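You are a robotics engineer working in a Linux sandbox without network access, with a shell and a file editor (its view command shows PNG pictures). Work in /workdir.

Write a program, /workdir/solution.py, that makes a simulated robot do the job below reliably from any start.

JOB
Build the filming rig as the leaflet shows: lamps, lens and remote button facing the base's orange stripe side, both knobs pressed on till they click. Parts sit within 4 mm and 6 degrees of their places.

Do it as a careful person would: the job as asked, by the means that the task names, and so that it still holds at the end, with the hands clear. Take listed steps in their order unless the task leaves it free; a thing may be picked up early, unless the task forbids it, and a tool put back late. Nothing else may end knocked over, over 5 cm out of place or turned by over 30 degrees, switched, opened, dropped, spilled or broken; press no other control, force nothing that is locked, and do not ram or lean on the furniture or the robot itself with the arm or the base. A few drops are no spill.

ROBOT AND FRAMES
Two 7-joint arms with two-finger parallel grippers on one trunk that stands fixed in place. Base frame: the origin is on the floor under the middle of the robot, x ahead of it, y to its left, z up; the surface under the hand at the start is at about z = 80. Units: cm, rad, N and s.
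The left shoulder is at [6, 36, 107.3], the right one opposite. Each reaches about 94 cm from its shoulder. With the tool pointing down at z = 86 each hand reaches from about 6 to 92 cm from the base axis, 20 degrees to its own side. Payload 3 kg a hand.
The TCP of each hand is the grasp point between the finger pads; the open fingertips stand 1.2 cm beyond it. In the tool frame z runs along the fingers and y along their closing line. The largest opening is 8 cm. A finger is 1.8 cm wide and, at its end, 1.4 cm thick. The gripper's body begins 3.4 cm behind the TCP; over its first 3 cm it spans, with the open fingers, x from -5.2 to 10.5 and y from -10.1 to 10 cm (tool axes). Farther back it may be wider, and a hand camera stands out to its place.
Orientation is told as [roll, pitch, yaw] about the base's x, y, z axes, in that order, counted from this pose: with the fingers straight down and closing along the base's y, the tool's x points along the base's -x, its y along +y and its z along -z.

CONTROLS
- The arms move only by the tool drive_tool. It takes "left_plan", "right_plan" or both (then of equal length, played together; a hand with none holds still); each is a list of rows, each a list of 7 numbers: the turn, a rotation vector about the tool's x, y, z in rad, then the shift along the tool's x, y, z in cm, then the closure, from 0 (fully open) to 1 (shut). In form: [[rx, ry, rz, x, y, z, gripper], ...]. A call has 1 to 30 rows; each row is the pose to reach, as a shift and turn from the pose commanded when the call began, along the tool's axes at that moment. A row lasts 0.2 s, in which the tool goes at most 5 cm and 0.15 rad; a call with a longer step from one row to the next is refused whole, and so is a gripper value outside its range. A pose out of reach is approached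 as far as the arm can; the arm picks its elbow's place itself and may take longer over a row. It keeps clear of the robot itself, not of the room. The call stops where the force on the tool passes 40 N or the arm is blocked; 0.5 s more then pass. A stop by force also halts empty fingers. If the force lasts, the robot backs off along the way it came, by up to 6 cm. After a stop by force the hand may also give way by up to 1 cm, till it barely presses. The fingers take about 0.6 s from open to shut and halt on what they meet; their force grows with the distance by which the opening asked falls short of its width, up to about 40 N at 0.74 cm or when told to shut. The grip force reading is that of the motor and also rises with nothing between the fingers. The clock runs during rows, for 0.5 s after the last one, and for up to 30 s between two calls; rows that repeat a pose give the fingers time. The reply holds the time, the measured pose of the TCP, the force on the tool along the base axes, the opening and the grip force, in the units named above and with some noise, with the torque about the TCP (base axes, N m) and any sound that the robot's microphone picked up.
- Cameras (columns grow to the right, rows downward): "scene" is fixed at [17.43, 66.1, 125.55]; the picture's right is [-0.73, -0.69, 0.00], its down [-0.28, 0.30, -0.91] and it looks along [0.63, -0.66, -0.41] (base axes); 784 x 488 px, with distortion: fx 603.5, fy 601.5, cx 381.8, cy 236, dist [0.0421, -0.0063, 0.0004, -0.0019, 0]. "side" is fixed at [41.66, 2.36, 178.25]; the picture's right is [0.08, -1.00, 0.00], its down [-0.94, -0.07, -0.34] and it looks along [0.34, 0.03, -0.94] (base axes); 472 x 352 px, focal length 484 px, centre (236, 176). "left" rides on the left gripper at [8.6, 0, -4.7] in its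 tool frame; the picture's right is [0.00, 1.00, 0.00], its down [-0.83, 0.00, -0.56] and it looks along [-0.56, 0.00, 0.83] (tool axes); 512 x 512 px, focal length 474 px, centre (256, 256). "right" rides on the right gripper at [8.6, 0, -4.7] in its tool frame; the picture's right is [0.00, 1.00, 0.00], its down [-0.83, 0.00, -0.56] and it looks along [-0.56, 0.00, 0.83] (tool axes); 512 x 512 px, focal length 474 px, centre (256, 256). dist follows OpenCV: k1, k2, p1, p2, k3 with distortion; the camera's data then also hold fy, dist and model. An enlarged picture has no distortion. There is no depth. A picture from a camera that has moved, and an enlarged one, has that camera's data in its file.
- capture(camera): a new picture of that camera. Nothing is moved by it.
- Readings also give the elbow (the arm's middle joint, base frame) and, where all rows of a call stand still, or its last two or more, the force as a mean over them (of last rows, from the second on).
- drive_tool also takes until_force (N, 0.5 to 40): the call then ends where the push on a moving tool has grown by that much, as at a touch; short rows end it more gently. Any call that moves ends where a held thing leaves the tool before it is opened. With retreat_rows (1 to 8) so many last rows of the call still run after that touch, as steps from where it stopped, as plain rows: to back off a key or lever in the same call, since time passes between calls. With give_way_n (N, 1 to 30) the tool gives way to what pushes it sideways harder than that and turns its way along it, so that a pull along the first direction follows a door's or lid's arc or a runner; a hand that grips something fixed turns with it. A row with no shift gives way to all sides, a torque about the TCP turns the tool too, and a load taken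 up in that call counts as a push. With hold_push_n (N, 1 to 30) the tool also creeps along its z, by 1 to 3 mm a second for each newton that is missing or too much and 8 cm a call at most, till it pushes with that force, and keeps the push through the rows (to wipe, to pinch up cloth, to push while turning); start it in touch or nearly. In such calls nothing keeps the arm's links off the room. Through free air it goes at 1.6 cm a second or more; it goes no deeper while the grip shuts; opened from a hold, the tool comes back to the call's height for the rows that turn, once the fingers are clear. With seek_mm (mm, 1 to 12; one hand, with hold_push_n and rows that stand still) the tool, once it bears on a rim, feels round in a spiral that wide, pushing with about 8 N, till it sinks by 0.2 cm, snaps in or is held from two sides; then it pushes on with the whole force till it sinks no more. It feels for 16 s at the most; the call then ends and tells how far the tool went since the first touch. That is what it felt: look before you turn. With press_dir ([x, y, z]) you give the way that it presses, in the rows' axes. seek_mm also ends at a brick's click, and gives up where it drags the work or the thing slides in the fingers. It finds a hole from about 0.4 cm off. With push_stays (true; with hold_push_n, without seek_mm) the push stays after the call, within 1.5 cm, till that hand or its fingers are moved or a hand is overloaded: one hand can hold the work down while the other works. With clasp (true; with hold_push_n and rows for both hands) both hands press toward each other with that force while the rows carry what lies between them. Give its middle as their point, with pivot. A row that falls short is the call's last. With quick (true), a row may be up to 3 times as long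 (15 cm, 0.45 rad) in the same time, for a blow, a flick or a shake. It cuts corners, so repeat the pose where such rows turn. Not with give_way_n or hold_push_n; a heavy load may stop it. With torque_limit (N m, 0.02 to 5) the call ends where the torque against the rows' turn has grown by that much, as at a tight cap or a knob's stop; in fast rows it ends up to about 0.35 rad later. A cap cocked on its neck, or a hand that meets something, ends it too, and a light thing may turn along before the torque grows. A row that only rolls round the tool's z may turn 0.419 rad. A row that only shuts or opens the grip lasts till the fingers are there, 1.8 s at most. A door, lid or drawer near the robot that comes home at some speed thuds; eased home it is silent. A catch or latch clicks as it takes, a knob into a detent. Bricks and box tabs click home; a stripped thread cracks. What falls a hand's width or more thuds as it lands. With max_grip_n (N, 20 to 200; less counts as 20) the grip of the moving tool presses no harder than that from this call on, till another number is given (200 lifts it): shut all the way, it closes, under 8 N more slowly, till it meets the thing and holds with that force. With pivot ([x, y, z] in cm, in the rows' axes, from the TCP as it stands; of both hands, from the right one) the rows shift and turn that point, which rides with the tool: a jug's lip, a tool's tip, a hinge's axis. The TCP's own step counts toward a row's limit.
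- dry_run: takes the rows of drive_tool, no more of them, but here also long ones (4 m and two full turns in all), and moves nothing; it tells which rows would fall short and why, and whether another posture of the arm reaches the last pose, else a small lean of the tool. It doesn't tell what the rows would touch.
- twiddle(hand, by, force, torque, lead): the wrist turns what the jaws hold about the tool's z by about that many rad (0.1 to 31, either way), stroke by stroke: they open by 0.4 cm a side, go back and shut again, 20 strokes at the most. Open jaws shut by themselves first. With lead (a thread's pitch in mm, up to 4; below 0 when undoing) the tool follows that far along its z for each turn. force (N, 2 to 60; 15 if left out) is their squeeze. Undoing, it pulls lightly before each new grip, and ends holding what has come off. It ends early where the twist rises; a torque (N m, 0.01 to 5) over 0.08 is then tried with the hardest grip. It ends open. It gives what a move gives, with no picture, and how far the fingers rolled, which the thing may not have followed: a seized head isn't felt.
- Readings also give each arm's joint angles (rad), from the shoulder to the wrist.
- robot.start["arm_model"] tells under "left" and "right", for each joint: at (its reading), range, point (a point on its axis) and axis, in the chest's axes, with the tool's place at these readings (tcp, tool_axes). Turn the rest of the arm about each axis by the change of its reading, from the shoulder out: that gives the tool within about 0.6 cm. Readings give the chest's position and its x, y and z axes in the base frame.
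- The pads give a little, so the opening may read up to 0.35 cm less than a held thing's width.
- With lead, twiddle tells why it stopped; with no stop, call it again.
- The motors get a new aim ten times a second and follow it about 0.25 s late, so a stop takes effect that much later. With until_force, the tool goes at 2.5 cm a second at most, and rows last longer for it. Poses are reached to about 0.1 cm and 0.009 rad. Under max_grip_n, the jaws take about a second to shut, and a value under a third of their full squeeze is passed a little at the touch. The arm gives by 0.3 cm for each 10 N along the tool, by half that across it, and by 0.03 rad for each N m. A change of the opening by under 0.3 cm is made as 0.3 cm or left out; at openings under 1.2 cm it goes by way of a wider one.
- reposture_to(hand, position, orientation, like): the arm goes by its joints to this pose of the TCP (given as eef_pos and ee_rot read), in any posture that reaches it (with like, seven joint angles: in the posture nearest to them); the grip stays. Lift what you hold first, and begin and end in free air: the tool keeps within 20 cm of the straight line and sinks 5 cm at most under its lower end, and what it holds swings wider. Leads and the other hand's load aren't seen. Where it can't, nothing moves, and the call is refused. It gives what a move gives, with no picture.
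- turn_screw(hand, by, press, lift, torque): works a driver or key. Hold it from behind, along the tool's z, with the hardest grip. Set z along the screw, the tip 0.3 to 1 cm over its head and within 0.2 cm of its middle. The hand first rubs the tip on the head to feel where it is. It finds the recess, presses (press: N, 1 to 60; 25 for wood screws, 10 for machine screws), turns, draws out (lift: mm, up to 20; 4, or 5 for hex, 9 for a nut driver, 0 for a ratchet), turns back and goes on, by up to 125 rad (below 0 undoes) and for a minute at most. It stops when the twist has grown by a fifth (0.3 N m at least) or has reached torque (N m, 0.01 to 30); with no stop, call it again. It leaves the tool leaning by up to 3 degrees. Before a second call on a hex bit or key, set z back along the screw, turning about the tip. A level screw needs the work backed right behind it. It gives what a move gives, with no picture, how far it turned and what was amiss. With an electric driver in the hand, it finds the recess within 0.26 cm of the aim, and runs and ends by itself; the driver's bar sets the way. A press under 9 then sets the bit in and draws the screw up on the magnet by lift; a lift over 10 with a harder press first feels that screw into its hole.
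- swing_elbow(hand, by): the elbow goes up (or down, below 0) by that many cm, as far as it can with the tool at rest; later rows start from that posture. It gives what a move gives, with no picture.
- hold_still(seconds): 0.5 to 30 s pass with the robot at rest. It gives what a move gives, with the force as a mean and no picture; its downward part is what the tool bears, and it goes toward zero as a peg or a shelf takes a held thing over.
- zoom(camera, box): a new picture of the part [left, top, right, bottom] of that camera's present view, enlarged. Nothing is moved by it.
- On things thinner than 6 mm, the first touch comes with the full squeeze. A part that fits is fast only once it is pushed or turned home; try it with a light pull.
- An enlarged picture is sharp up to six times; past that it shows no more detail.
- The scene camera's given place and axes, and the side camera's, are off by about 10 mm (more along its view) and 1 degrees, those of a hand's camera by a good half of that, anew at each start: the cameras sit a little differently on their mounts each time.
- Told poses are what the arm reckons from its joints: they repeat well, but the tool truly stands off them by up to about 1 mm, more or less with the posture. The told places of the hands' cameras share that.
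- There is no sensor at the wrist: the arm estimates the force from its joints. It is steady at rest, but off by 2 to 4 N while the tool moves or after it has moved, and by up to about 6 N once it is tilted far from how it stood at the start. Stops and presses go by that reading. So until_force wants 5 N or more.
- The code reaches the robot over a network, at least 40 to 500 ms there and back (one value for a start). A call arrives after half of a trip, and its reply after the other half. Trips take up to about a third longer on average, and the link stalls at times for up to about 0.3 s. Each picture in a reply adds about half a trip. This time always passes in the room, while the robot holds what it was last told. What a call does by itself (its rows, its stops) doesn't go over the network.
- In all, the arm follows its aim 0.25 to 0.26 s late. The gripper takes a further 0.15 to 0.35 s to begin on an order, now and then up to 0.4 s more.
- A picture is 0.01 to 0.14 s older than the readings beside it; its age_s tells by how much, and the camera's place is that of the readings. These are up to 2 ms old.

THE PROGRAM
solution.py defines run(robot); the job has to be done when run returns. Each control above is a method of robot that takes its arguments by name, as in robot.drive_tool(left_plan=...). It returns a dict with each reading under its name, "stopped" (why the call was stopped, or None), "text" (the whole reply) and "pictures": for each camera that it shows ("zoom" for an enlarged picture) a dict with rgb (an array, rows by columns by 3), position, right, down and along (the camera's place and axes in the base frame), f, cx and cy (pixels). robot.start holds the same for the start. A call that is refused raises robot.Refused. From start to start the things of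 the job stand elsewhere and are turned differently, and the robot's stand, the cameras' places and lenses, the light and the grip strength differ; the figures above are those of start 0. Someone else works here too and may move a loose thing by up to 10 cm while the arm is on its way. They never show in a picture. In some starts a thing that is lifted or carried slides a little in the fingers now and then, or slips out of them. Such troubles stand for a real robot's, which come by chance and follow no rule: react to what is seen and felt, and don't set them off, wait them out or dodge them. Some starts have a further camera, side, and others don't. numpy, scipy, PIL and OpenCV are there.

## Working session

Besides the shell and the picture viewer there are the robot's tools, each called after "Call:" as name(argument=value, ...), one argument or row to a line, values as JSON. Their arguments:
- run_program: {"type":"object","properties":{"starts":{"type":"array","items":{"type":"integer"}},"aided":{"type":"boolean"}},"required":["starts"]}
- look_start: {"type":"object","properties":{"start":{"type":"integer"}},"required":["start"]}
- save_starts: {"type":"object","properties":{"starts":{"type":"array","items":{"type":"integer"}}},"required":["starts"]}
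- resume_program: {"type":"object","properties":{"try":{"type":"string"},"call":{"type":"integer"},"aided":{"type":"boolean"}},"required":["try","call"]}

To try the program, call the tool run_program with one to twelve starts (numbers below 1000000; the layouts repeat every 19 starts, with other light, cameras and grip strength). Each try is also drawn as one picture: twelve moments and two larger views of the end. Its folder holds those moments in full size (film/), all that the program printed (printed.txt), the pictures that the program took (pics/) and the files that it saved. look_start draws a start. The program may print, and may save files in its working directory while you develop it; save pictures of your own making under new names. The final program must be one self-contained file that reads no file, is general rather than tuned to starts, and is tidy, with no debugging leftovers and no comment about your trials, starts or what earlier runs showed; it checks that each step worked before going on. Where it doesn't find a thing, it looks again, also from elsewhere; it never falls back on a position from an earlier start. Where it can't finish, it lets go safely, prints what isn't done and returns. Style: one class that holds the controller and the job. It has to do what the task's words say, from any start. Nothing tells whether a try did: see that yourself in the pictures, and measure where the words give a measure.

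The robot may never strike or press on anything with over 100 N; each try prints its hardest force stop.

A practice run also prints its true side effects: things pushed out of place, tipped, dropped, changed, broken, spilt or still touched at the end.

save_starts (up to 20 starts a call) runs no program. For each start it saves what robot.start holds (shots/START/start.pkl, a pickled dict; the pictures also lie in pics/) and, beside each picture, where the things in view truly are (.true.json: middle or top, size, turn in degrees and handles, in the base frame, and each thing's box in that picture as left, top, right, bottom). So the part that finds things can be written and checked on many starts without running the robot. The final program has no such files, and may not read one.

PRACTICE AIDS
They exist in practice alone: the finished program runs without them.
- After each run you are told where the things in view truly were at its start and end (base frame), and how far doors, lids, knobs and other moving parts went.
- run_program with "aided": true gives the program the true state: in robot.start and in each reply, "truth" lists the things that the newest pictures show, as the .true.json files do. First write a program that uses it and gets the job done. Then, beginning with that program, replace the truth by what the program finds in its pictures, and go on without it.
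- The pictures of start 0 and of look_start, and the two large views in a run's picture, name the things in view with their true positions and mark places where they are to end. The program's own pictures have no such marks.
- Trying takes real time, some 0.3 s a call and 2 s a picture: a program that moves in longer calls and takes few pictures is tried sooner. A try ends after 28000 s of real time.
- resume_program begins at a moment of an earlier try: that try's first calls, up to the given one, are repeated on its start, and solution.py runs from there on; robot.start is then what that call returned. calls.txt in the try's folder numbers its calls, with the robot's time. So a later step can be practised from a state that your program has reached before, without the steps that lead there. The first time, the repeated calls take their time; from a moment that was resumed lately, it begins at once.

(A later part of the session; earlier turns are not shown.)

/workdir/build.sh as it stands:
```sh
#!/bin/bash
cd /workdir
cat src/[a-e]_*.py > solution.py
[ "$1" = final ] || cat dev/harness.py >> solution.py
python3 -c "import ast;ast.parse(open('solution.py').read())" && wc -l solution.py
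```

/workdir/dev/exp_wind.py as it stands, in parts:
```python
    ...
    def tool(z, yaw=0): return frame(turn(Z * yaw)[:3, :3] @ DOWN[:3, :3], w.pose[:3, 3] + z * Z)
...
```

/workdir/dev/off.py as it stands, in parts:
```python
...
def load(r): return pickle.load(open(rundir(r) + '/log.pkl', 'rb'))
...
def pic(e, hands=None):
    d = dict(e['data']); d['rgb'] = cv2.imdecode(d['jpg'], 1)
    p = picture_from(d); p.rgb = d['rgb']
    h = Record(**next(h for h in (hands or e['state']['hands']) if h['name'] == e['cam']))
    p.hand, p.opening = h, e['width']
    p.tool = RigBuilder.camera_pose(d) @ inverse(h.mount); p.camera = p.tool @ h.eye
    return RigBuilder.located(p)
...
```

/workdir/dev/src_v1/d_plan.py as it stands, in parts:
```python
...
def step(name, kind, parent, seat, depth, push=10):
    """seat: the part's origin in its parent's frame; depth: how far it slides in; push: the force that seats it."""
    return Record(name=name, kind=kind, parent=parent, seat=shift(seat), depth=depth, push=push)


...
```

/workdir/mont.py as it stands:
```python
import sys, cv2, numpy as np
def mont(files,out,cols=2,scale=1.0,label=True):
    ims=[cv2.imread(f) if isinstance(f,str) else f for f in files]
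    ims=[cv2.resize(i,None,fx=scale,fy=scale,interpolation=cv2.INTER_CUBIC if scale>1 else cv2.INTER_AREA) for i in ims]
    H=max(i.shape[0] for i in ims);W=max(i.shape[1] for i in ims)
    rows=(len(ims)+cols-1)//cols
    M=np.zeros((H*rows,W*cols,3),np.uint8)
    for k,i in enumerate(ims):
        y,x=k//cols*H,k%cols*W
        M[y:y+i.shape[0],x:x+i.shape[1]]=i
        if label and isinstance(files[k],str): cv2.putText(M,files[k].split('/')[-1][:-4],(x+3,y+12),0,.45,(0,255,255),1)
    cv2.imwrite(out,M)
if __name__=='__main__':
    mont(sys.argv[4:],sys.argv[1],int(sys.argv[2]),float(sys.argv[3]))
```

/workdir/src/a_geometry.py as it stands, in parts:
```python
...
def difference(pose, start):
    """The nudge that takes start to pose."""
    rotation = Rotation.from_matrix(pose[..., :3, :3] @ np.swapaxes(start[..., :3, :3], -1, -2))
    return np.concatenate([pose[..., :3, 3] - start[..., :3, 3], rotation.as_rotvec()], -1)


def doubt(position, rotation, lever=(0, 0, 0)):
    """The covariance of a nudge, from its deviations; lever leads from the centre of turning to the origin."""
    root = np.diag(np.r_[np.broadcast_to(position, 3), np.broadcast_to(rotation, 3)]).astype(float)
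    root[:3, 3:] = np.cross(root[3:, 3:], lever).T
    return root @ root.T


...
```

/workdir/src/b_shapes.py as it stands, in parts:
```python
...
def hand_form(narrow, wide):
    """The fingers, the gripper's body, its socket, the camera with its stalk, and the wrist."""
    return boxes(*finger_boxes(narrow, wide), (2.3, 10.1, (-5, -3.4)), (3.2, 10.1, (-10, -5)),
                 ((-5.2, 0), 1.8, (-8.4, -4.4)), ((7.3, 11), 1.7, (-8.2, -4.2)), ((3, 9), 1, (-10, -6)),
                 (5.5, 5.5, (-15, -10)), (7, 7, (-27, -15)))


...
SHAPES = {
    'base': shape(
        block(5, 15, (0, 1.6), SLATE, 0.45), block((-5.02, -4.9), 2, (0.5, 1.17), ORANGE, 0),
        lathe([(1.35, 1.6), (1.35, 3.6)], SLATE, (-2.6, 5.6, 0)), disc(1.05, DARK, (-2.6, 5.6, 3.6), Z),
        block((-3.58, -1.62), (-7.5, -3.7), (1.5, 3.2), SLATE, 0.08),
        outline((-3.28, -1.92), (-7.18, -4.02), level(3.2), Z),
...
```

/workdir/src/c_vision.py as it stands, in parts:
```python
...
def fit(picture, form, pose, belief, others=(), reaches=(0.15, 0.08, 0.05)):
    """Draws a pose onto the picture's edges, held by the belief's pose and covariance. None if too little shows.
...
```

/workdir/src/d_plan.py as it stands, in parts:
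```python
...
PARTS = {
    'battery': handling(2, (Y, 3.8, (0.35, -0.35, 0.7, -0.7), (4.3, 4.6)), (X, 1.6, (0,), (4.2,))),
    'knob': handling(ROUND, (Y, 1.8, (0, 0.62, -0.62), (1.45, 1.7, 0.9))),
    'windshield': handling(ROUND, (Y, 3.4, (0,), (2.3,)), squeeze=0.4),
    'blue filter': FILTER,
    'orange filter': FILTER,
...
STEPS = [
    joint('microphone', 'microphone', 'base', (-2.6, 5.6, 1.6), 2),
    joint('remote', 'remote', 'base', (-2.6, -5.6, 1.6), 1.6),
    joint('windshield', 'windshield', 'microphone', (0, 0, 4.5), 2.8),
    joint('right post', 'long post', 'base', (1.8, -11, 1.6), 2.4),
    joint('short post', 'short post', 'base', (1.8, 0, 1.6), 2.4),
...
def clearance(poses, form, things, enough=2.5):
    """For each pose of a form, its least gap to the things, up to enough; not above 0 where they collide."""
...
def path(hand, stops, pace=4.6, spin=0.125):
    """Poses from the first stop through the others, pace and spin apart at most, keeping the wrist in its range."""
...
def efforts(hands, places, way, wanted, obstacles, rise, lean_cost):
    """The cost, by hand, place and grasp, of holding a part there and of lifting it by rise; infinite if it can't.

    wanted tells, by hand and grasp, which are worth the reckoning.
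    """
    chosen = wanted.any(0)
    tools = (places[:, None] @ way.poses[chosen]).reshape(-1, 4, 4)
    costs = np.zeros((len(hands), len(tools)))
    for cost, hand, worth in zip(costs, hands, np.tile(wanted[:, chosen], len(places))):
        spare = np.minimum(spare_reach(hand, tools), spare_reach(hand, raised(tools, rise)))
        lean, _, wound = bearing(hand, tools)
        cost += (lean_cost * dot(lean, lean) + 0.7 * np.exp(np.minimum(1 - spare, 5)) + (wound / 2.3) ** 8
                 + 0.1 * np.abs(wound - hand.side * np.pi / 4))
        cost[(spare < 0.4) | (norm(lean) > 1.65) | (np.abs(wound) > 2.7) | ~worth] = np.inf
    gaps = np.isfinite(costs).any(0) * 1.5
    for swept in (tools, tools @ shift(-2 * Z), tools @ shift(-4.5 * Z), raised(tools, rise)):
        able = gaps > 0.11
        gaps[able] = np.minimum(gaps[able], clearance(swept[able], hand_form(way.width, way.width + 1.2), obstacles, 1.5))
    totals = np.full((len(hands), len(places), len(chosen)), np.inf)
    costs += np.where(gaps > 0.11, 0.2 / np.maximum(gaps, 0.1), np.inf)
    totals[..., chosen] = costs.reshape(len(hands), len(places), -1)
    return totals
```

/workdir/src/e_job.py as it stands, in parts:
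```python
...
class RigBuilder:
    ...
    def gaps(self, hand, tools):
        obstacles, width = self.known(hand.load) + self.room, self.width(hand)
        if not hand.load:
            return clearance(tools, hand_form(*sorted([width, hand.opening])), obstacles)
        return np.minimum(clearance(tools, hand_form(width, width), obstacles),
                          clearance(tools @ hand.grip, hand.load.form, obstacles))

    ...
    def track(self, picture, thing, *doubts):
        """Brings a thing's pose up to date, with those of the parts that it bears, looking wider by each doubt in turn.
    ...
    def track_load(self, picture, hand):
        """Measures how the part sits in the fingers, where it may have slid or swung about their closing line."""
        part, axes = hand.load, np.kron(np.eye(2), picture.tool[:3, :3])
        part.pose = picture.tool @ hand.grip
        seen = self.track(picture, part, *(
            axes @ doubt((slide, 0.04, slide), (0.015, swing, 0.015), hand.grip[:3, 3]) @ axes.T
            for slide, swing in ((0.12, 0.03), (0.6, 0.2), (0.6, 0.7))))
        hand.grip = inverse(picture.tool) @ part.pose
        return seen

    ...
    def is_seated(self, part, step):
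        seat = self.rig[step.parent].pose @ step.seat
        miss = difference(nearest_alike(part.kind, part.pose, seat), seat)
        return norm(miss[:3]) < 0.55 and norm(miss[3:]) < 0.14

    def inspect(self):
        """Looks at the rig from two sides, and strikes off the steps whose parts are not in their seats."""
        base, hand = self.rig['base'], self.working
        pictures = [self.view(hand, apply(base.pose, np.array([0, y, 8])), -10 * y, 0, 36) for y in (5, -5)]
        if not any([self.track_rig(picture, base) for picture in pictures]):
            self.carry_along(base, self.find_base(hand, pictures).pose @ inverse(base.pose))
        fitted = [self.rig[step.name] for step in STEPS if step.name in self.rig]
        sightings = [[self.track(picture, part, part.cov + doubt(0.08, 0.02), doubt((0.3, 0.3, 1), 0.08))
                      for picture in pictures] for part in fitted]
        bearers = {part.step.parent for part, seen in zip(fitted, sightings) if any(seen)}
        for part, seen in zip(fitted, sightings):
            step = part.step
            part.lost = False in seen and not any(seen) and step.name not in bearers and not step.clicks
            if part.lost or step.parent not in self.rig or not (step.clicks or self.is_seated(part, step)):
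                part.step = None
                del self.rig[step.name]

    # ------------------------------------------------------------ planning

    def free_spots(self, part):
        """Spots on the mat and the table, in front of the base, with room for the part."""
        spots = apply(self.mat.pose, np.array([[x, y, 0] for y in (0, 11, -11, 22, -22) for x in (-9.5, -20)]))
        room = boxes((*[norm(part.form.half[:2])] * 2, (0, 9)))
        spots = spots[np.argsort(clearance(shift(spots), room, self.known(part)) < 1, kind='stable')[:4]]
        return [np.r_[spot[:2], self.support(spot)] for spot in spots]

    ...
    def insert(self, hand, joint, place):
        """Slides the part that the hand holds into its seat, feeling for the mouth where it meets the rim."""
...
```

Call:
run_program(
  starts=[3,18,14,15],
)

```text
start 3: the program ran to its end; ended at 802 s after 507 calls; force stops 0; side effects: none; picture: runs/013_start3/film.png
truly, at the start (base frame, cm): rig base middle [67.3, 5.0, 82.5], turned -90.0 degrees; long post middle [57.3, 25.5, 86.4], turned -90.0 degrees; long post middle [69.3, 25.5, 86.4], turned -90.0 degrees; short post middle [63.3, 25.5, 84.4], turned -90.0 degrees; lamp head middle [58.0, 34.0, 84.0], turned -90.0 degrees; battery pack middle [56.8, -25.0, 83.1], turned -90.0 degrees; orange filter middle [72.0, -16.5, 84.8], turned -90.0 degrees; lamp head middle [68.0, 34.0, 84.0], turned -90.0 degrees; battery pack middle [56.8, -31.0, 83.1], turned -90.0 degrees; blue filter middle [65.5, -16.5, 84.8], turned -90.0 degrees; camera cradle middle [76.8, 36.0, 82.2], turned -90.0 degrees; pocket camera middle [64.9, -28.0, 82.8], turned -90.0 degrees; stick microphone middle [75.3, 25.5, 84.5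], turned -90.0 degrees; microphone windshield middle [73.8, -28.0, 82.6], turned -90.0 degrees; shutter remote middle [58.8, -16.5, 83.5], turned -90.0 degrees; lamp knob middle [57.3, 41.0, 81.2], turned -90.0 degrees
truly, at the end (base frame, cm): rig base middle [67.3, 5.0, 82.5], turned -90.0 degrees; long post middle [57.3, 25.5, 86.4], turned -90.0 degrees; long post middle [69.3, 25.5, 86.4], turned -90.0 degrees; short post middle [63.3, 25.5, 84.4], turned -90.0 degrees; lamp head middle [58.0, 34.0, 84.0], turned -90.0 degrees; battery pack middle [56.8, -25.0, 83.1], turned -90.0 degrees; orange filter middle [72.0, -16.5, 84.8], turned -90.0 degrees; lamp head middle [68.0, 34.0, 84.0], turned -90.0 degrees; battery pack middle [56.8, -31.0, 83.1], turned -90.0 degrees; blue filter middle [65.5, -16.5, 84.8], turned -90.0 degrees; camera cradle middle [76.8, 36.0, 82.2], turned -90.0 degrees; pocket camera middle [64.9, -28.0, 82.8], turned -90.0 degrees; stick microphone middle [75.3, 25.5, 84.5], turned -90.0 degrees; microphone windshield middle [74.8, -28.5, 82.6], turned -93.0 degrees; shutter remote middle [58.8, -16.5, 83.5], turned -90.0 degrees; lamp knob middle [57.3, 41.0, 81.2], turned -90.0 degrees
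{(0.4, 3.6): [0, 0, 0, 0, 0, 0, 0, 0], (0.55, 3.6): [0, 0, 0, 0, 0, 0, 0, 0], (0.4, 3.3): [0, 0, 0, 0, 0, 0, 0, 0], (0.55, 3.3): [0, 0, 0, 0, 0, 0, 0, 0], (0.4, 3.0): [0, 0, 0, 0, 0, 0, 0, 0], (0.55, 3.0): [0, 0, 0, 0, 0, 0, 0, 0]}
time 801.8 done 0

start 18: the program ran to its end; ended at 836 s after 507 calls; force stops 0; side effects: none; picture: runs/013_start18/film.png
truly, at the start (base frame, cm): rig base middle [67.3, 0.0, 82.5], turned -90.0 degrees; long post middle [57.3, 20.5, 86.4], turned -90.0 degrees; long post middle [69.3, 20.5, 86.4], turned -90.0 degrees; short post middle [63.3, 20.5, 84.4], turned -90.0 degrees; lamp head middle [58.0, 29.0, 84.0], turned -90.0 degrees; battery pack middle [56.8, -30.0, 83.1], turned -90.0 degrees; orange filter middle [72.0, -21.5, 84.8], turned -90.0 degrees; lamp head middle [68.0, 29.0, 84.0], turned -90.0 degrees; battery pack middle [40.5, -21.5, 82.6], turned 16.0 degrees; blue filter middle [65.5, -21.5, 84.8], turned -90.0 degrees; camera cradle middle [76.8, 31.0, 82.2], turned -90.0 degrees; pocket camera middle [64.9, -33.0, 82.8], turned -90.0 degrees; stick microphone middle [75.3, 20.5, 84.5], turned -90.0 degrees; microphone windshield middle [73.8, -33.0, 82.6], turned -90.0 degrees; shutter remote middle [58.8, -21.5, 83.5], turned -90.0 degrees; lamp knob middle [48.6, 36.9, 80.9], turned 82.0 degrees
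truly, at the end (base frame, cm): rig base middle [67.3, 0.0, 82.5], turned -90.0 degrees; long post middle [57.3, 20.5, 86.4], turned -90.0 degrees; long post middle [69.3, 20.5, 86.4], turned -90.0 degrees; short post middle [63.3, 20.5, 84.4], turned -90.0 degrees; lamp head middle [58.0, 29.0, 84.0], turned -90.0 degrees; battery pack middle [56.8, -30.0, 83.1], turned -90.0 degrees; orange filter middle [72.0, -21.5, 84.8], turned -90.0 degrees; lamp head middle [68.0, 29.0, 84.0], turned -90.0 degrees; battery pack middle [40.5, -21.5, 82.6], turned 16.0 degrees; blue filter middle [65.5, -21.5, 84.8], turned -90.0 degrees; camera cradle middle [76.8, 31.0, 82.2], turned -90.0 degrees; pocket camera middle [64.9, -33.0, 82.8], turned -90.0 degrees; stick microphone middle [75.3, 20.5, 84.5], turned -90.0 degrees; microphone windshield middle [74.3, -33.7, 82.6], turned -91.0 degrees; shutter remote middle [58.8, -21.5, 83.5], turned -90.0 degrees; lamp knob middle [48.6, 36.9, 80.9], turned 82.0 degrees
{(0.4, 3.6): [0, 0, 0, 0, 0, 0, 0, 0], (0.55, 3.6): [0, 0, 0, 0, 0, 0, 0, 0], (0.4, 3.3): [0, 0, 0, 0, 0, 0, 0, 0], (0.55, 3.3): [0, 0, 0, 0, 0, 0, 0, 0], (0.4, 3.0): [0, 0, 0, 0, 0, 0, 0, 0], (0.55, 3.0): [0, 0, 0, 0, 0, 0, 0, 0]}
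time 834.8 done 0

start 14: the program ran to its end; ended at 712 s after 507 calls; force stops 0; side effects: none; picture: runs/013_start14/film.png
truly, at the start (base frame, cm): rig base middle [72.3, 0.0, 82.5], turned -90.0 degrees; long post middle [62.3, 20.5, 86.4], turned -90.0 degrees; long post middle [74.3, 20.5, 86.4], turned -90.0 degrees; short post middle [68.3, 20.5, 84.4], turned -90.0 degrees; lamp head middle [63.0, 29.0, 84.0], turned -90.0 degrees; battery pack middle [61.8, -30.0, 83.1], turned -90.0 degrees; orange filter middle [77.0, -21.5, 84.8], turned -90.0 degrees; lamp head middle [73.0, 29.0, 84.0], turned -90.0 degrees; battery pack middle [50.6, -28.4, 82.6], turned -73.0 degrees; blue filter middle [70.5, -21.5, 84.8], turned -90.0 degrees; camera cradle middle [81.8, 31.0, 82.2], turned -90.0 degrees; pocket camera middle [69.9, -33.0, 82.8], turned -90.0 degrees; stick microphone middle [80.3, 20.5, 84.5], turned -90.0 degrees; microphone windshield middle [78.8, -33.0, 82.6], turned -90.0 degrees; shutter remote middle [63.8, -21.5, 83.5], turned -90.0 degrees; lamp knob middle [62.3, 36.0, 81.2], turned -90.0 degrees
truly, at the end (base frame, cm): rig base middle [72.3, 0.0, 82.5], turned -90.0 degrees; long post middle [62.3, 20.5, 86.4], turned -90.0 degrees; long post middle [74.3, 20.5, 86.4], turned -90.0 degrees; short post middle [68.3, 20.5, 84.4], turned -90.0 degrees; lamp head middle [63.0, 29.0, 84.0], turned -90.0 degrees; battery pack middle [61.8, -30.0, 83.1], turned -90.0 degrees; orange filter middle [77.0, -21.5, 84.8], turned -90.0 degrees; lamp head middle [73.0, 29.0, 84.0], turned -90.0 degrees; battery pack middle [50.6, -28.4, 82.6], turned -73.0 degrees; blue filter middle [70.5, -21.5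, 84.8], turned -90.0 degrees; camera cradle middle [81.8, 31.0, 82.2], turned -90.0 degrees; pocket camera middle [69.9, -33.0, 82.8], turned -90.0 degrees; stick microphone middle [80.3, 20.5, 84.5], turned -90.0 degrees; microphone windshield middle [79.3, -32.9, 82.6], turned -98.0 degrees; shutter remote middle [63.8, -21.5, 83.5], turned -90.0 degrees; lamp knob middle [62.3, 36.0, 81.2], turned -90.0 degrees
{(0.4, 3.6): [0, 0, 0, 0, 0, 0, 0, 0], (0.55, 3.6): [0, 0, 0, 0, 0, 0, 0, 0], (0.4, 3.3): [0, 0, 0, 0, 0, 0, 0, 0], (0.55, 3.3): [0, 0, 0, 0, 0, 0, 0, 0], (0.4, 3.0): [0, 0, 0, 0, 0, 0, 0, 0], (0.55, 3.0): [0, 0, 0, 0, 0, 0, 0, 0]}
time 711.5 done 0

start 15: the program ran to its end; ended at 749 s after 507 calls; force stops 0; side effects: none; picture: runs/013_start15/film.png
truly, at the start (base frame, cm): rig base middle [67.3, -5.0, 82.5], turned -90.0 degrees; long post middle [57.3, 15.5, 86.4], turned -90.0 degrees; long post middle [69.3, 15.5, 86.4], turned -90.0 degrees; short post middle [63.3, 15.5, 84.4], turned -90.0 degrees; lamp head middle [58.0, 24.0, 84.0], turned -90.0 degrees; battery pack middle [56.8, -35.0, 83.1], turned -90.0 degrees; orange filter middle [72.0, -26.5, 84.8], turned -90.0 degrees; lamp head middle [68.0, 24.0, 84.0], turned -90.0 degrees; battery pack middle [42.3, -26.1, 82.6], turned -97.0 degrees; blue filter middle [65.5, -26.5, 84.8], turned -90.0 degrees; camera cradle middle [76.8, 26.0, 82.2], turned -90.0 degrees; pocket camera middle [64.9, -38.0, 82.8], turned -90.0 degrees; stick microphone middle [75.3, 15.5, 84.5], turned -90.0 degrees; microphone windshield middle [73.8, -38.0, 82.6], turned -90.0 degrees; shutter remote middle [58.8, -26.5, 83.5], turned -90.0 degrees; lamp knob middle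 [49.4, 30.8, 81.0], turned 88.0 degrees
truly, at the end (base frame, cm): rig base middle [67.3, -5.0, 82.5], turned -90.0 degrees; long post middle [57.3, 15.5, 86.4], turned -90.0 degrees; long post middle [69.3, 15.5, 86.4], turned -90.0 degrees; short post middle [63.3, 15.5, 84.4], turned -90.0 degrees; lamp head middle [58.0, 24.0, 84.0], turned -90.0 degrees; battery pack middle [56.8, -35.0, 83.1], turned -90.0 degrees; orange filter middle [72.0, -26.5, 84.8], turned -90.0 degrees; lamp head middle [68.0, 24.0, 84.0], turned -90.0 degrees; battery pack middle [42.3, -26.1, 82.6], turned -97.0 degrees; blue filter middle [65.5, -26.5, 84.8], turned -90.0 degrees; camera cradle middle [76.8, 26.0, 82.2], turned -90.0 degrees; pocket camera middle [64.9, -38.0, 82.8], turned -90.0 degrees; stick microphone middle [75.3, 15.5, 84.5], turned -90.0 degrees; microphone windshield middle [74.7, -38.3, 82.6], turned -91.0 degrees; shutter remote middle [58.8, -26.5, 83.5], turned -90.0 degrees; lamp knob middle [49.4, 30.8, 81.0], turned 88.0 degrees
{(0.4, 3.6): [0, 0, 0, 0, 0, 0, 0, 0], (0.55, 3.6): [0, 0, 0, 0, 0, 0, 0, 0], (0.4, 3.3): [0, 0, 0, 0, 0, 0, 0, 0], (0.55, 3.3): [0, 0, 0, 0, 0, 0, 0, 0], (0.4, 3.0): [0, 0, 0, 0, 0, 0, 0, 0], (0.55, 3.0): [0, 0, 0, 0, 0, 0, 0, 0]}
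time 748.4 done 0
```

```bash
cd /workdir; cat runs/013_start*/trace.txt | grep -E "TRIAL" | sed 's/.*\] TRIAL//' | awk '{k=$1" "$2; n[k]++; w[k]+=$4; f[k]+=$8; z[k]+=$11; c[k]+=($15=="CLING"); s[k]+=($16=="True")+($17=="True")} END{for(k in n) print k, n[k], "w",w[k]/n[k], "f",f[k]/n[k], "z", z[k]/n[k], "cling",c[k], "stops",s[k]}' | sort; grep -E "WIDE|GONE" runs/013_start*/trace.txt
```

```text
0.4 3.0 32 w 3.16031 f 7.60312 z -0.03625 cling 0 stops 1
0.4 3.3 32 w 3.15312 f 8.64687 z -0.03375 cling 0 stops 2
0.4 3.6 32 w 3.15812 f 7.33125 z -0.0490625 cling 0 stops 0
0.55 3.0 32 w 3.07969 f 11.35 z -0.005 cling 0 stops 0
0.55 3.3 32 w 3.07562 f 11.025 z -0.0034375 cling 0 stops 0
0.55 3.6 32 w 3.07312 f 11.1437 z -0.0146875 cling 0 stops 0
```

```bash
cd /workdir; cat > /tmp/x.py <<'EOF'
import sys; sys.path.insert(0,'/workdir/dev')
from off import *
for r in ['012_start3','013_start14','013_start15']:
    L=load(r); n=0
    for i,e in enumerate(L['log']):
        if e['width']<3.5 and e['fits'] and e['fits'][0]['kind']=='windshield' and (r[2]=='2' or i%5==0) and n<16:
            n+=1
            p=pic(e,L['end']['hands']); f=e['fits'][0]; out=[]
            for k in np.arange(.76,1.01,.02):
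                q=Record(**{**vars(p),'camera':p.tool@np.diag([1,1/k,1,1])@p.hand.eye})
                g=fit(q,SHAPES['windshield'],f['prior'],Record(pose=f['prior'],cov=doubt(.06,.01)),(),(.3,.15,.08,.05))
                out.append((g.quality,k,difference(g.pose,f['prior'])[:3]))
            qs=np.array([o[0] for o in out]); w=np.maximum(qs-qs.max()+.05,0); kb=(w*[o[1] for o in out]).sum()/w.sum()
            best=max(out,key=lambda o:o[0])
            print(r,i,e['width'],f'seen width {3.4*kb:.2f} q {best[0]:.2f}',best[2].round(2))
EOF
python3 /tmp/x.py
```

```text
012_start3 13 3.24 seen width 3.29 q 0.96 [-0.05  0.02 -0.04]
012_start3 16 3.16 seen width 3.30 q 0.96 [-0.02 -0.02 -0.  ]
012_start3 19 3.05 seen width 3.13 q 0.94 [-0.02  0.04  0.01]
012_start3 22 2.78 seen width 2.91 q 0.97 [-0.01 -0.05 -0.03]
012_start3 25 3.21 seen width 3.29 q 0.91 [-0.02 -0.04  0.04]
012_start3 28 3.19 seen width 3.23 q 0.90 [-0.05 -0.03  0.02]
012_start3 31 3.05 seen width 3.10 q 0.89 [-0.04 -0.03 -0.02]
012_start3 34 2.73 seen width 2.77 q 0.95 [-0.04 -0.01  0.  ]
012_start3 37 3.21 seen width 3.27 q 0.89 [-0.04  0.03  0.03]
012_start3 40 3.19 seen width 3.20 q 0.85 [-0.05 -0.    0.05]
012_start3 43 3.05 seen width 3.06 q 0.93 [-0.05 -0.03  0.05]
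012_start3 46 2.62 seen width 2.76 q 0.91 [-0.01 -0.03  0.02]
012_start3 49 3.27 seen width 3.28 q 0.98 [-0.04  0.03 -0.02]
012_start3 52 3.19 seen width 3.26 q 0.96 [ 0.02 -0.01  0.02]
012_start3 56 3.05 seen width 3.18 q 0.97 [-0.    0.01  0.  ]
012_start3 59 2.81 seen width 2.90 q 0.97 [-0.01  0.02 -0.03]
013_start14 25 3.18 seen width 3.26 q 0.78 [ 0.06 -0.03  0.06]
013_start14 40 3.03 seen width 3.13 q 0.94 [-0.03  0.03  0.02]
013_start14 55 3.18 seen width 3.18 q 0.93 [-0.04  0.02  0.03]
013_start14 70 3.07 seen width 3.16 q 0.92 [-0.03 -0.03  0.01]
013_start14 85 3.18 seen width 3.20 q 0.95 [-0.03 -0.    0.05]
013_start14 100 3.07 seen width 3.17 q 0.87 [ 0.02  0.04 -0.  ]
013_start14 115 3.18 seen width 3.26 q 0.92 [-0.03 -0.02 -0.02]
013_start14 130 3.11 seen width 3.13 q 0.98 [-0.02  0.02  0.  ]
013_start14 145 3.18 seen width 3.24 q 0.96 [-0.   -0.02 -0.01]
013_start15 25 3.15 seen width 3.28 q 0.94 [-0.03 -0.03  0.  ]
013_start15 40 3.02 seen width 3.20 q 0.97 [-0.01 -0.03  0.  ]
013_start15 55 3.15 seen width 3.24 q 0.96 [-0.    0.02 -0.02]
013_start15 70 3.04 seen width 3.18 q 0.97 [-0.01  0.03 -0.01]
013_start15 85 3.15 seen width 3.26 q 0.97 [0.01 0.04 0.02]
013_start15 100 3.07 seen width 3.20 q 0.97 [-0.02  0.04  0.  ]
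013_start15 115 3.15 seen width 3.29 q 0.97 [-0.01 -0.03  0.01]
013_start15 130 3.07 seen width 3.16 q 0.97 [-0.02 -0.03 -0.  ]
013_start15 145 3.15 seen width 3.28 q 0.97 [ 0.   -0.    0.01]
```

```bash
cd /workdir; python3 - <<'EOF'
def sub(f, a, b):
    s=open(f).read(); assert s.count(a)==1, (f,a,s.count(a)); open(f,'w').write(s.replace(a,b))
sub('src/d_plan.py',"(Y, 3.4, (0,), (2.3,)), squeeze=0.4)","(Y, 3.4, (0,), (3.3,)), squeeze=0.52)")
sub('src/d_plan.py',"""        able = gaps > 0.11
        gaps[able] = np.minimum(gaps[able], clearance(swept[able], hand_form(way.width, way.width + 1.2), obstacles, 1.5))
    totals = np.full((len(hands), len(places), len(chosen)), np.inf)
    costs += np.where(gaps > 0.11, 0.2 / np.maximum(gaps, 0.1), np.inf)
""","""        able = gaps > -0.15
        gaps[able] = np.minimum(gaps[able], clearance(swept[able], form, obstacles, 1.5))
    totals = np.full((len(hands), len(places), len(chosen)), np.inf)
    costs += np.where(gaps > -0.15, 0.2 / np.maximum(gaps, 0.1) + 50 * np.maximum(0.11 - gaps, 0), np.inf)
""")
sub('src/d_plan.py',"    gaps = np.isfinite(costs).any(0) * 1.5\n","    gaps, form = np.where(np.isfinite(costs).any(0), 1.5, -1), hand_form(way.width, way.width + 1.2)\n")
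sub('src/e_job.py',"""        part.pose = picture.tool @ hand.grip
        seen""","""        part.pose = picture.tool @ hand.grip
        if PARTS[part.kind].squeeze:
            unsquash = np.diag([1, hand.span / (picture.opening + 0.08), 1, 1])
            picture = Record(**{**vars(picture), 'camera': picture.tool @ unsquash @ hand.eye})
        seen""")
s=open('src/e_job.py').read()
a=s.index("        fitted = [self.rig[step.name] for step in STEPS if step.name in self.rig]"); b=s.index("    # ------------------------------------------------------------ planning")
s=s[:a]+'''        sightings = {step.name: [self.track(picture, self.rig[step.name], doubt(0.1, 0.025), doubt((0.3, 0.3, 1), 0.08))
                                 for picture in pictures] for step in STEPS
                     if step.name in self.rig and not step.clicks and not (step.parent == 'base' and self.bears(step))}
        for name, seen in reversed(sightings.items()):
            part = self.rig[name]
            if not self.bears(part.step):
                part.lost = False in seen and not any(seen)
                if part.lost or not self.is_seated(part, part.step):
                    part.step = None
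                    del self.rig[name]

    def bears(self, step):
        return any(other.parent == step.name and other.name in self.rig for other in STEPS)

'''+s[b:]
open('src/e_job.py','w').write(s)
EOF
./build.sh; export OMP_NUM_THREADS=1; timeout 500 python3 dev/simplan.py 77.3,5 67.3,-15
```

```text
1472 solution.py
77.3,5
   microphone     l  1.3 w1.8  [0.  0.  5.9] [-3. -6.] -30 3.0 0.26 -> [-3. -6.] -30 9.9 2.5 cpu 0.5
   remote         r  1.2 w3  [0.  0.  4.2] [ 0. -0.] 0 14.9 1.15 -> [ 0. -0.] 0 3.4 0.3 cpu 0.2
   windshield     r  1.5 w3.4  [0.  0.  3.3] [13. -7.] 60 5.2 1.33 -> [  7. -13.] 30 2.7 0.47 cpu 0.3
   right post     l  1.9 w1.58  [0.  0.  9.3] [ -0. -24.] 0 26.0 2.5 -> [ -0. -24.] 0 3.1 2.5 cpu 0.7
   short post     l  1.2 w1.58  [0.  0.  5.9] [-0. -7.] 0 15.0 0.58 -> [-7.  0.] -90 2.2 1.0 cpu 0.7
   left post      l  0.5 w1.58  [0.  0.  9.3] [ 0. -0.] 0 6.6 2.5 -> [ 0. -0.] 0 4.7 1.65 cpu 0.4
   cradle         l  3.1 w6.2  [0. 0. 3.] [ 0. -7.] -180 2.2 1.3 -> [ 0. -7.] -180 3.5 0.52 cpu 3.5
   camera         r  3.2 w5.38  [-0.3  0.   3.4] [  0. -15.] 0 16.0 0.13 -> [  0. -15.] 0 1.4 0.88 cpu 1.3
   right lamp     l  1.9 w5.6  [0. 0. 5.] [  0. -24.] 0 26.6 1.66 -> [  0. -24.] 0 2.9 2.01 cpu 1.6
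   left lamp      l  0.5 w5.6  [0. 0. 5.] [ 0. -0.] 0 9.4 1.85 -> [ 0. -0.] 0 4.3 2.01 cpu 0.4
   right battery  r  5.5 w1.6 STATION [56. 16. 80.] [0.  0.  4.2] [ 0. -0.] 90 18.9 2.4 -> [ 0. -0.] 135 8.2 2.5 cpu 8.1
   right battery  r  2.9 w3.8  [0.7 0.  4.3] [ 5. -5.] 45 9.9 2.5 -> [ 0. -7.] 0 0.9 0.32 cpu 0.9
   left battery   r  4.0 w3.8 STATION [67.  5. 80.] [0.35 0.   4.3 ] [ 0. -0.] 0 19.3 2.5 -> [ 0. -0.] 0 6.9 2.1 cpu 3.5
   left battery   l  1.7 w3.8  [0.7 0.  4.3] [ 0. -7.] 0 13.8 2.1 -> [ 0. -7.] 0 4.1 0.32 cpu 0.6
   orange filter  r  8.2 w0.3 STATION blue filter [0.  0.8 7.9] [15. -0.] 90 3.7 2.5 -> [15. -0.] 90 4.3 0.22 cpu 1.1
   orange filter  l  3.5 w2.4  [0.  0.  7.5] [ -0. -24.] 0 3.9 0.48 -> [ -0. -24.] 0 13.4 0.48 cpu 1.2
   blue filter    r  2.7 w0.3  [0.  0.8 7.9] [15. -0.] 90 10.1 2.5 -> [15. -0.] 90 4.3 0.22 cpu 0.8
   right knob     l  3.2 w1.8  [0.  0.  1.7] [  0. -24.] 0 19.9 0.36 -> [  0. -24.] 0 2.6 0.3 cpu 15.3
   left knob      l  1.4 w1.8  [0.  0.  1.7] [ 0. -0.] 0 19.0 0.55 -> [ 0. -0.] 0 3.7 0.43 cpu 1.4
67.3,-15
   microphone     l  0.6 w1.8  [0.  0.  5.9] [ 0. -0.] -30 5.0 0.92 -> [ 0. -0.] -30 6.5 2.35 cpu 0.5
   remote         r  1.0 w3  [0.  0.  4.2] [ 0. -0.] 0 27.9 1.15 -> [ 0. -0.] 0 20.0 0.3 cpu 0.2
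   windshield     r  0.6 w3.4  [0.  0.  3.3] [ 0. -0.] -30 11.8 2.15 -> [ 0. -0.] 0 16.2 0.8 cpu 0.3
   right post     r  0.5 w1.58  [0.  0.  9.3] [ 0. -0.] 90 14.6 1.7 -> [ 0. -0.] 0 16.6 2.5 cpu 0.7
   short post     l  1.4 w1.58  [0.  0.  5.9] [ -0. -15.] 0 20.2 1.33 -> [-15.   0.] -90 2.7 0.74 cpu 0.7
   left post      l  0.6 w1.58  [0.  0.  9.3] [ 0. -0.] 0 10.3 2.5 -> [ 0. -0.] 0 5.8 1.65 cpu 0.3
   cradle         l  1.7 w6.2  [0. 0. 3.] [0. 7.] 0 4.6 1.34 -> [ 0. -7.] -180 1.4 0.52 cpu 0.5
   camera         r  1.4 w5.38  [0.  0.  3.4] [ 0. -0.] 0 20.1 0.2 -> [ 0. -0.] 0 13.8 1.02 cpu 0.3
   right lamp     r  0.6 w5.6  [0. 0. 5.] [ 0. -0.] 0 9.0 1.85 -> [ 0. -0.] 0 16.0 2.01 cpu 0.7
   left lamp      l  0.6 w5.6  [0. 0. 5.] [ 0. -0.] 0 15.6 1.85 -> [ 0. -0.] 0 5.3 2.01 cpu 0.4
   right battery  r  3.9 w1.6 STATION [ 46. -15.  80.] [0.  0.  4.2] [ 0. -0.] 90 29.1 2.4 -> [ 0. -0.] 0 35.0 2.5 cpu 10.7
   right battery  r  1.2 w3.8  [0.7 0.  4.3] [ 0. -0.] 0 27.0 2.5 -> [ 0. -0.] 0 13.3 0.52 cpu 1.2
   left battery   r  1.4 w3.8  [0.7 0.  4.3] [ 0. -0.] 90 34.7 2.5 -> [ 0. -0.] 0 6.8 0.52 cpu 0.6
   orange filter  r  2.2 w0.3  [0.  0.  7.9] [ 0. -0.] 90 14.8 2.2 -> [ 0. -0.] 90 10.0 0.13 cpu 0.9
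   blue filter    r  2.2 w0.3  [0.  0.  7.9] [ 0. -0.] 90 21.3 2.2 -> [ 0. -0.] 90 16.9 0.13 cpu 1.0
   right knob     r  1.4 w1.8  [0.  0.  1.7] [ 0. -0.] 60 3.9 0.55 -> [ 0. -0.] 0 15.4 0.43 cpu 3.8
   left knob      l  1.4 w1.8  [0.  0.  1.7] [ 0. -0.] -30 21.3 0.55 -> [ 0. -0.] 0 4.8 0.43 cpu 1.8
```

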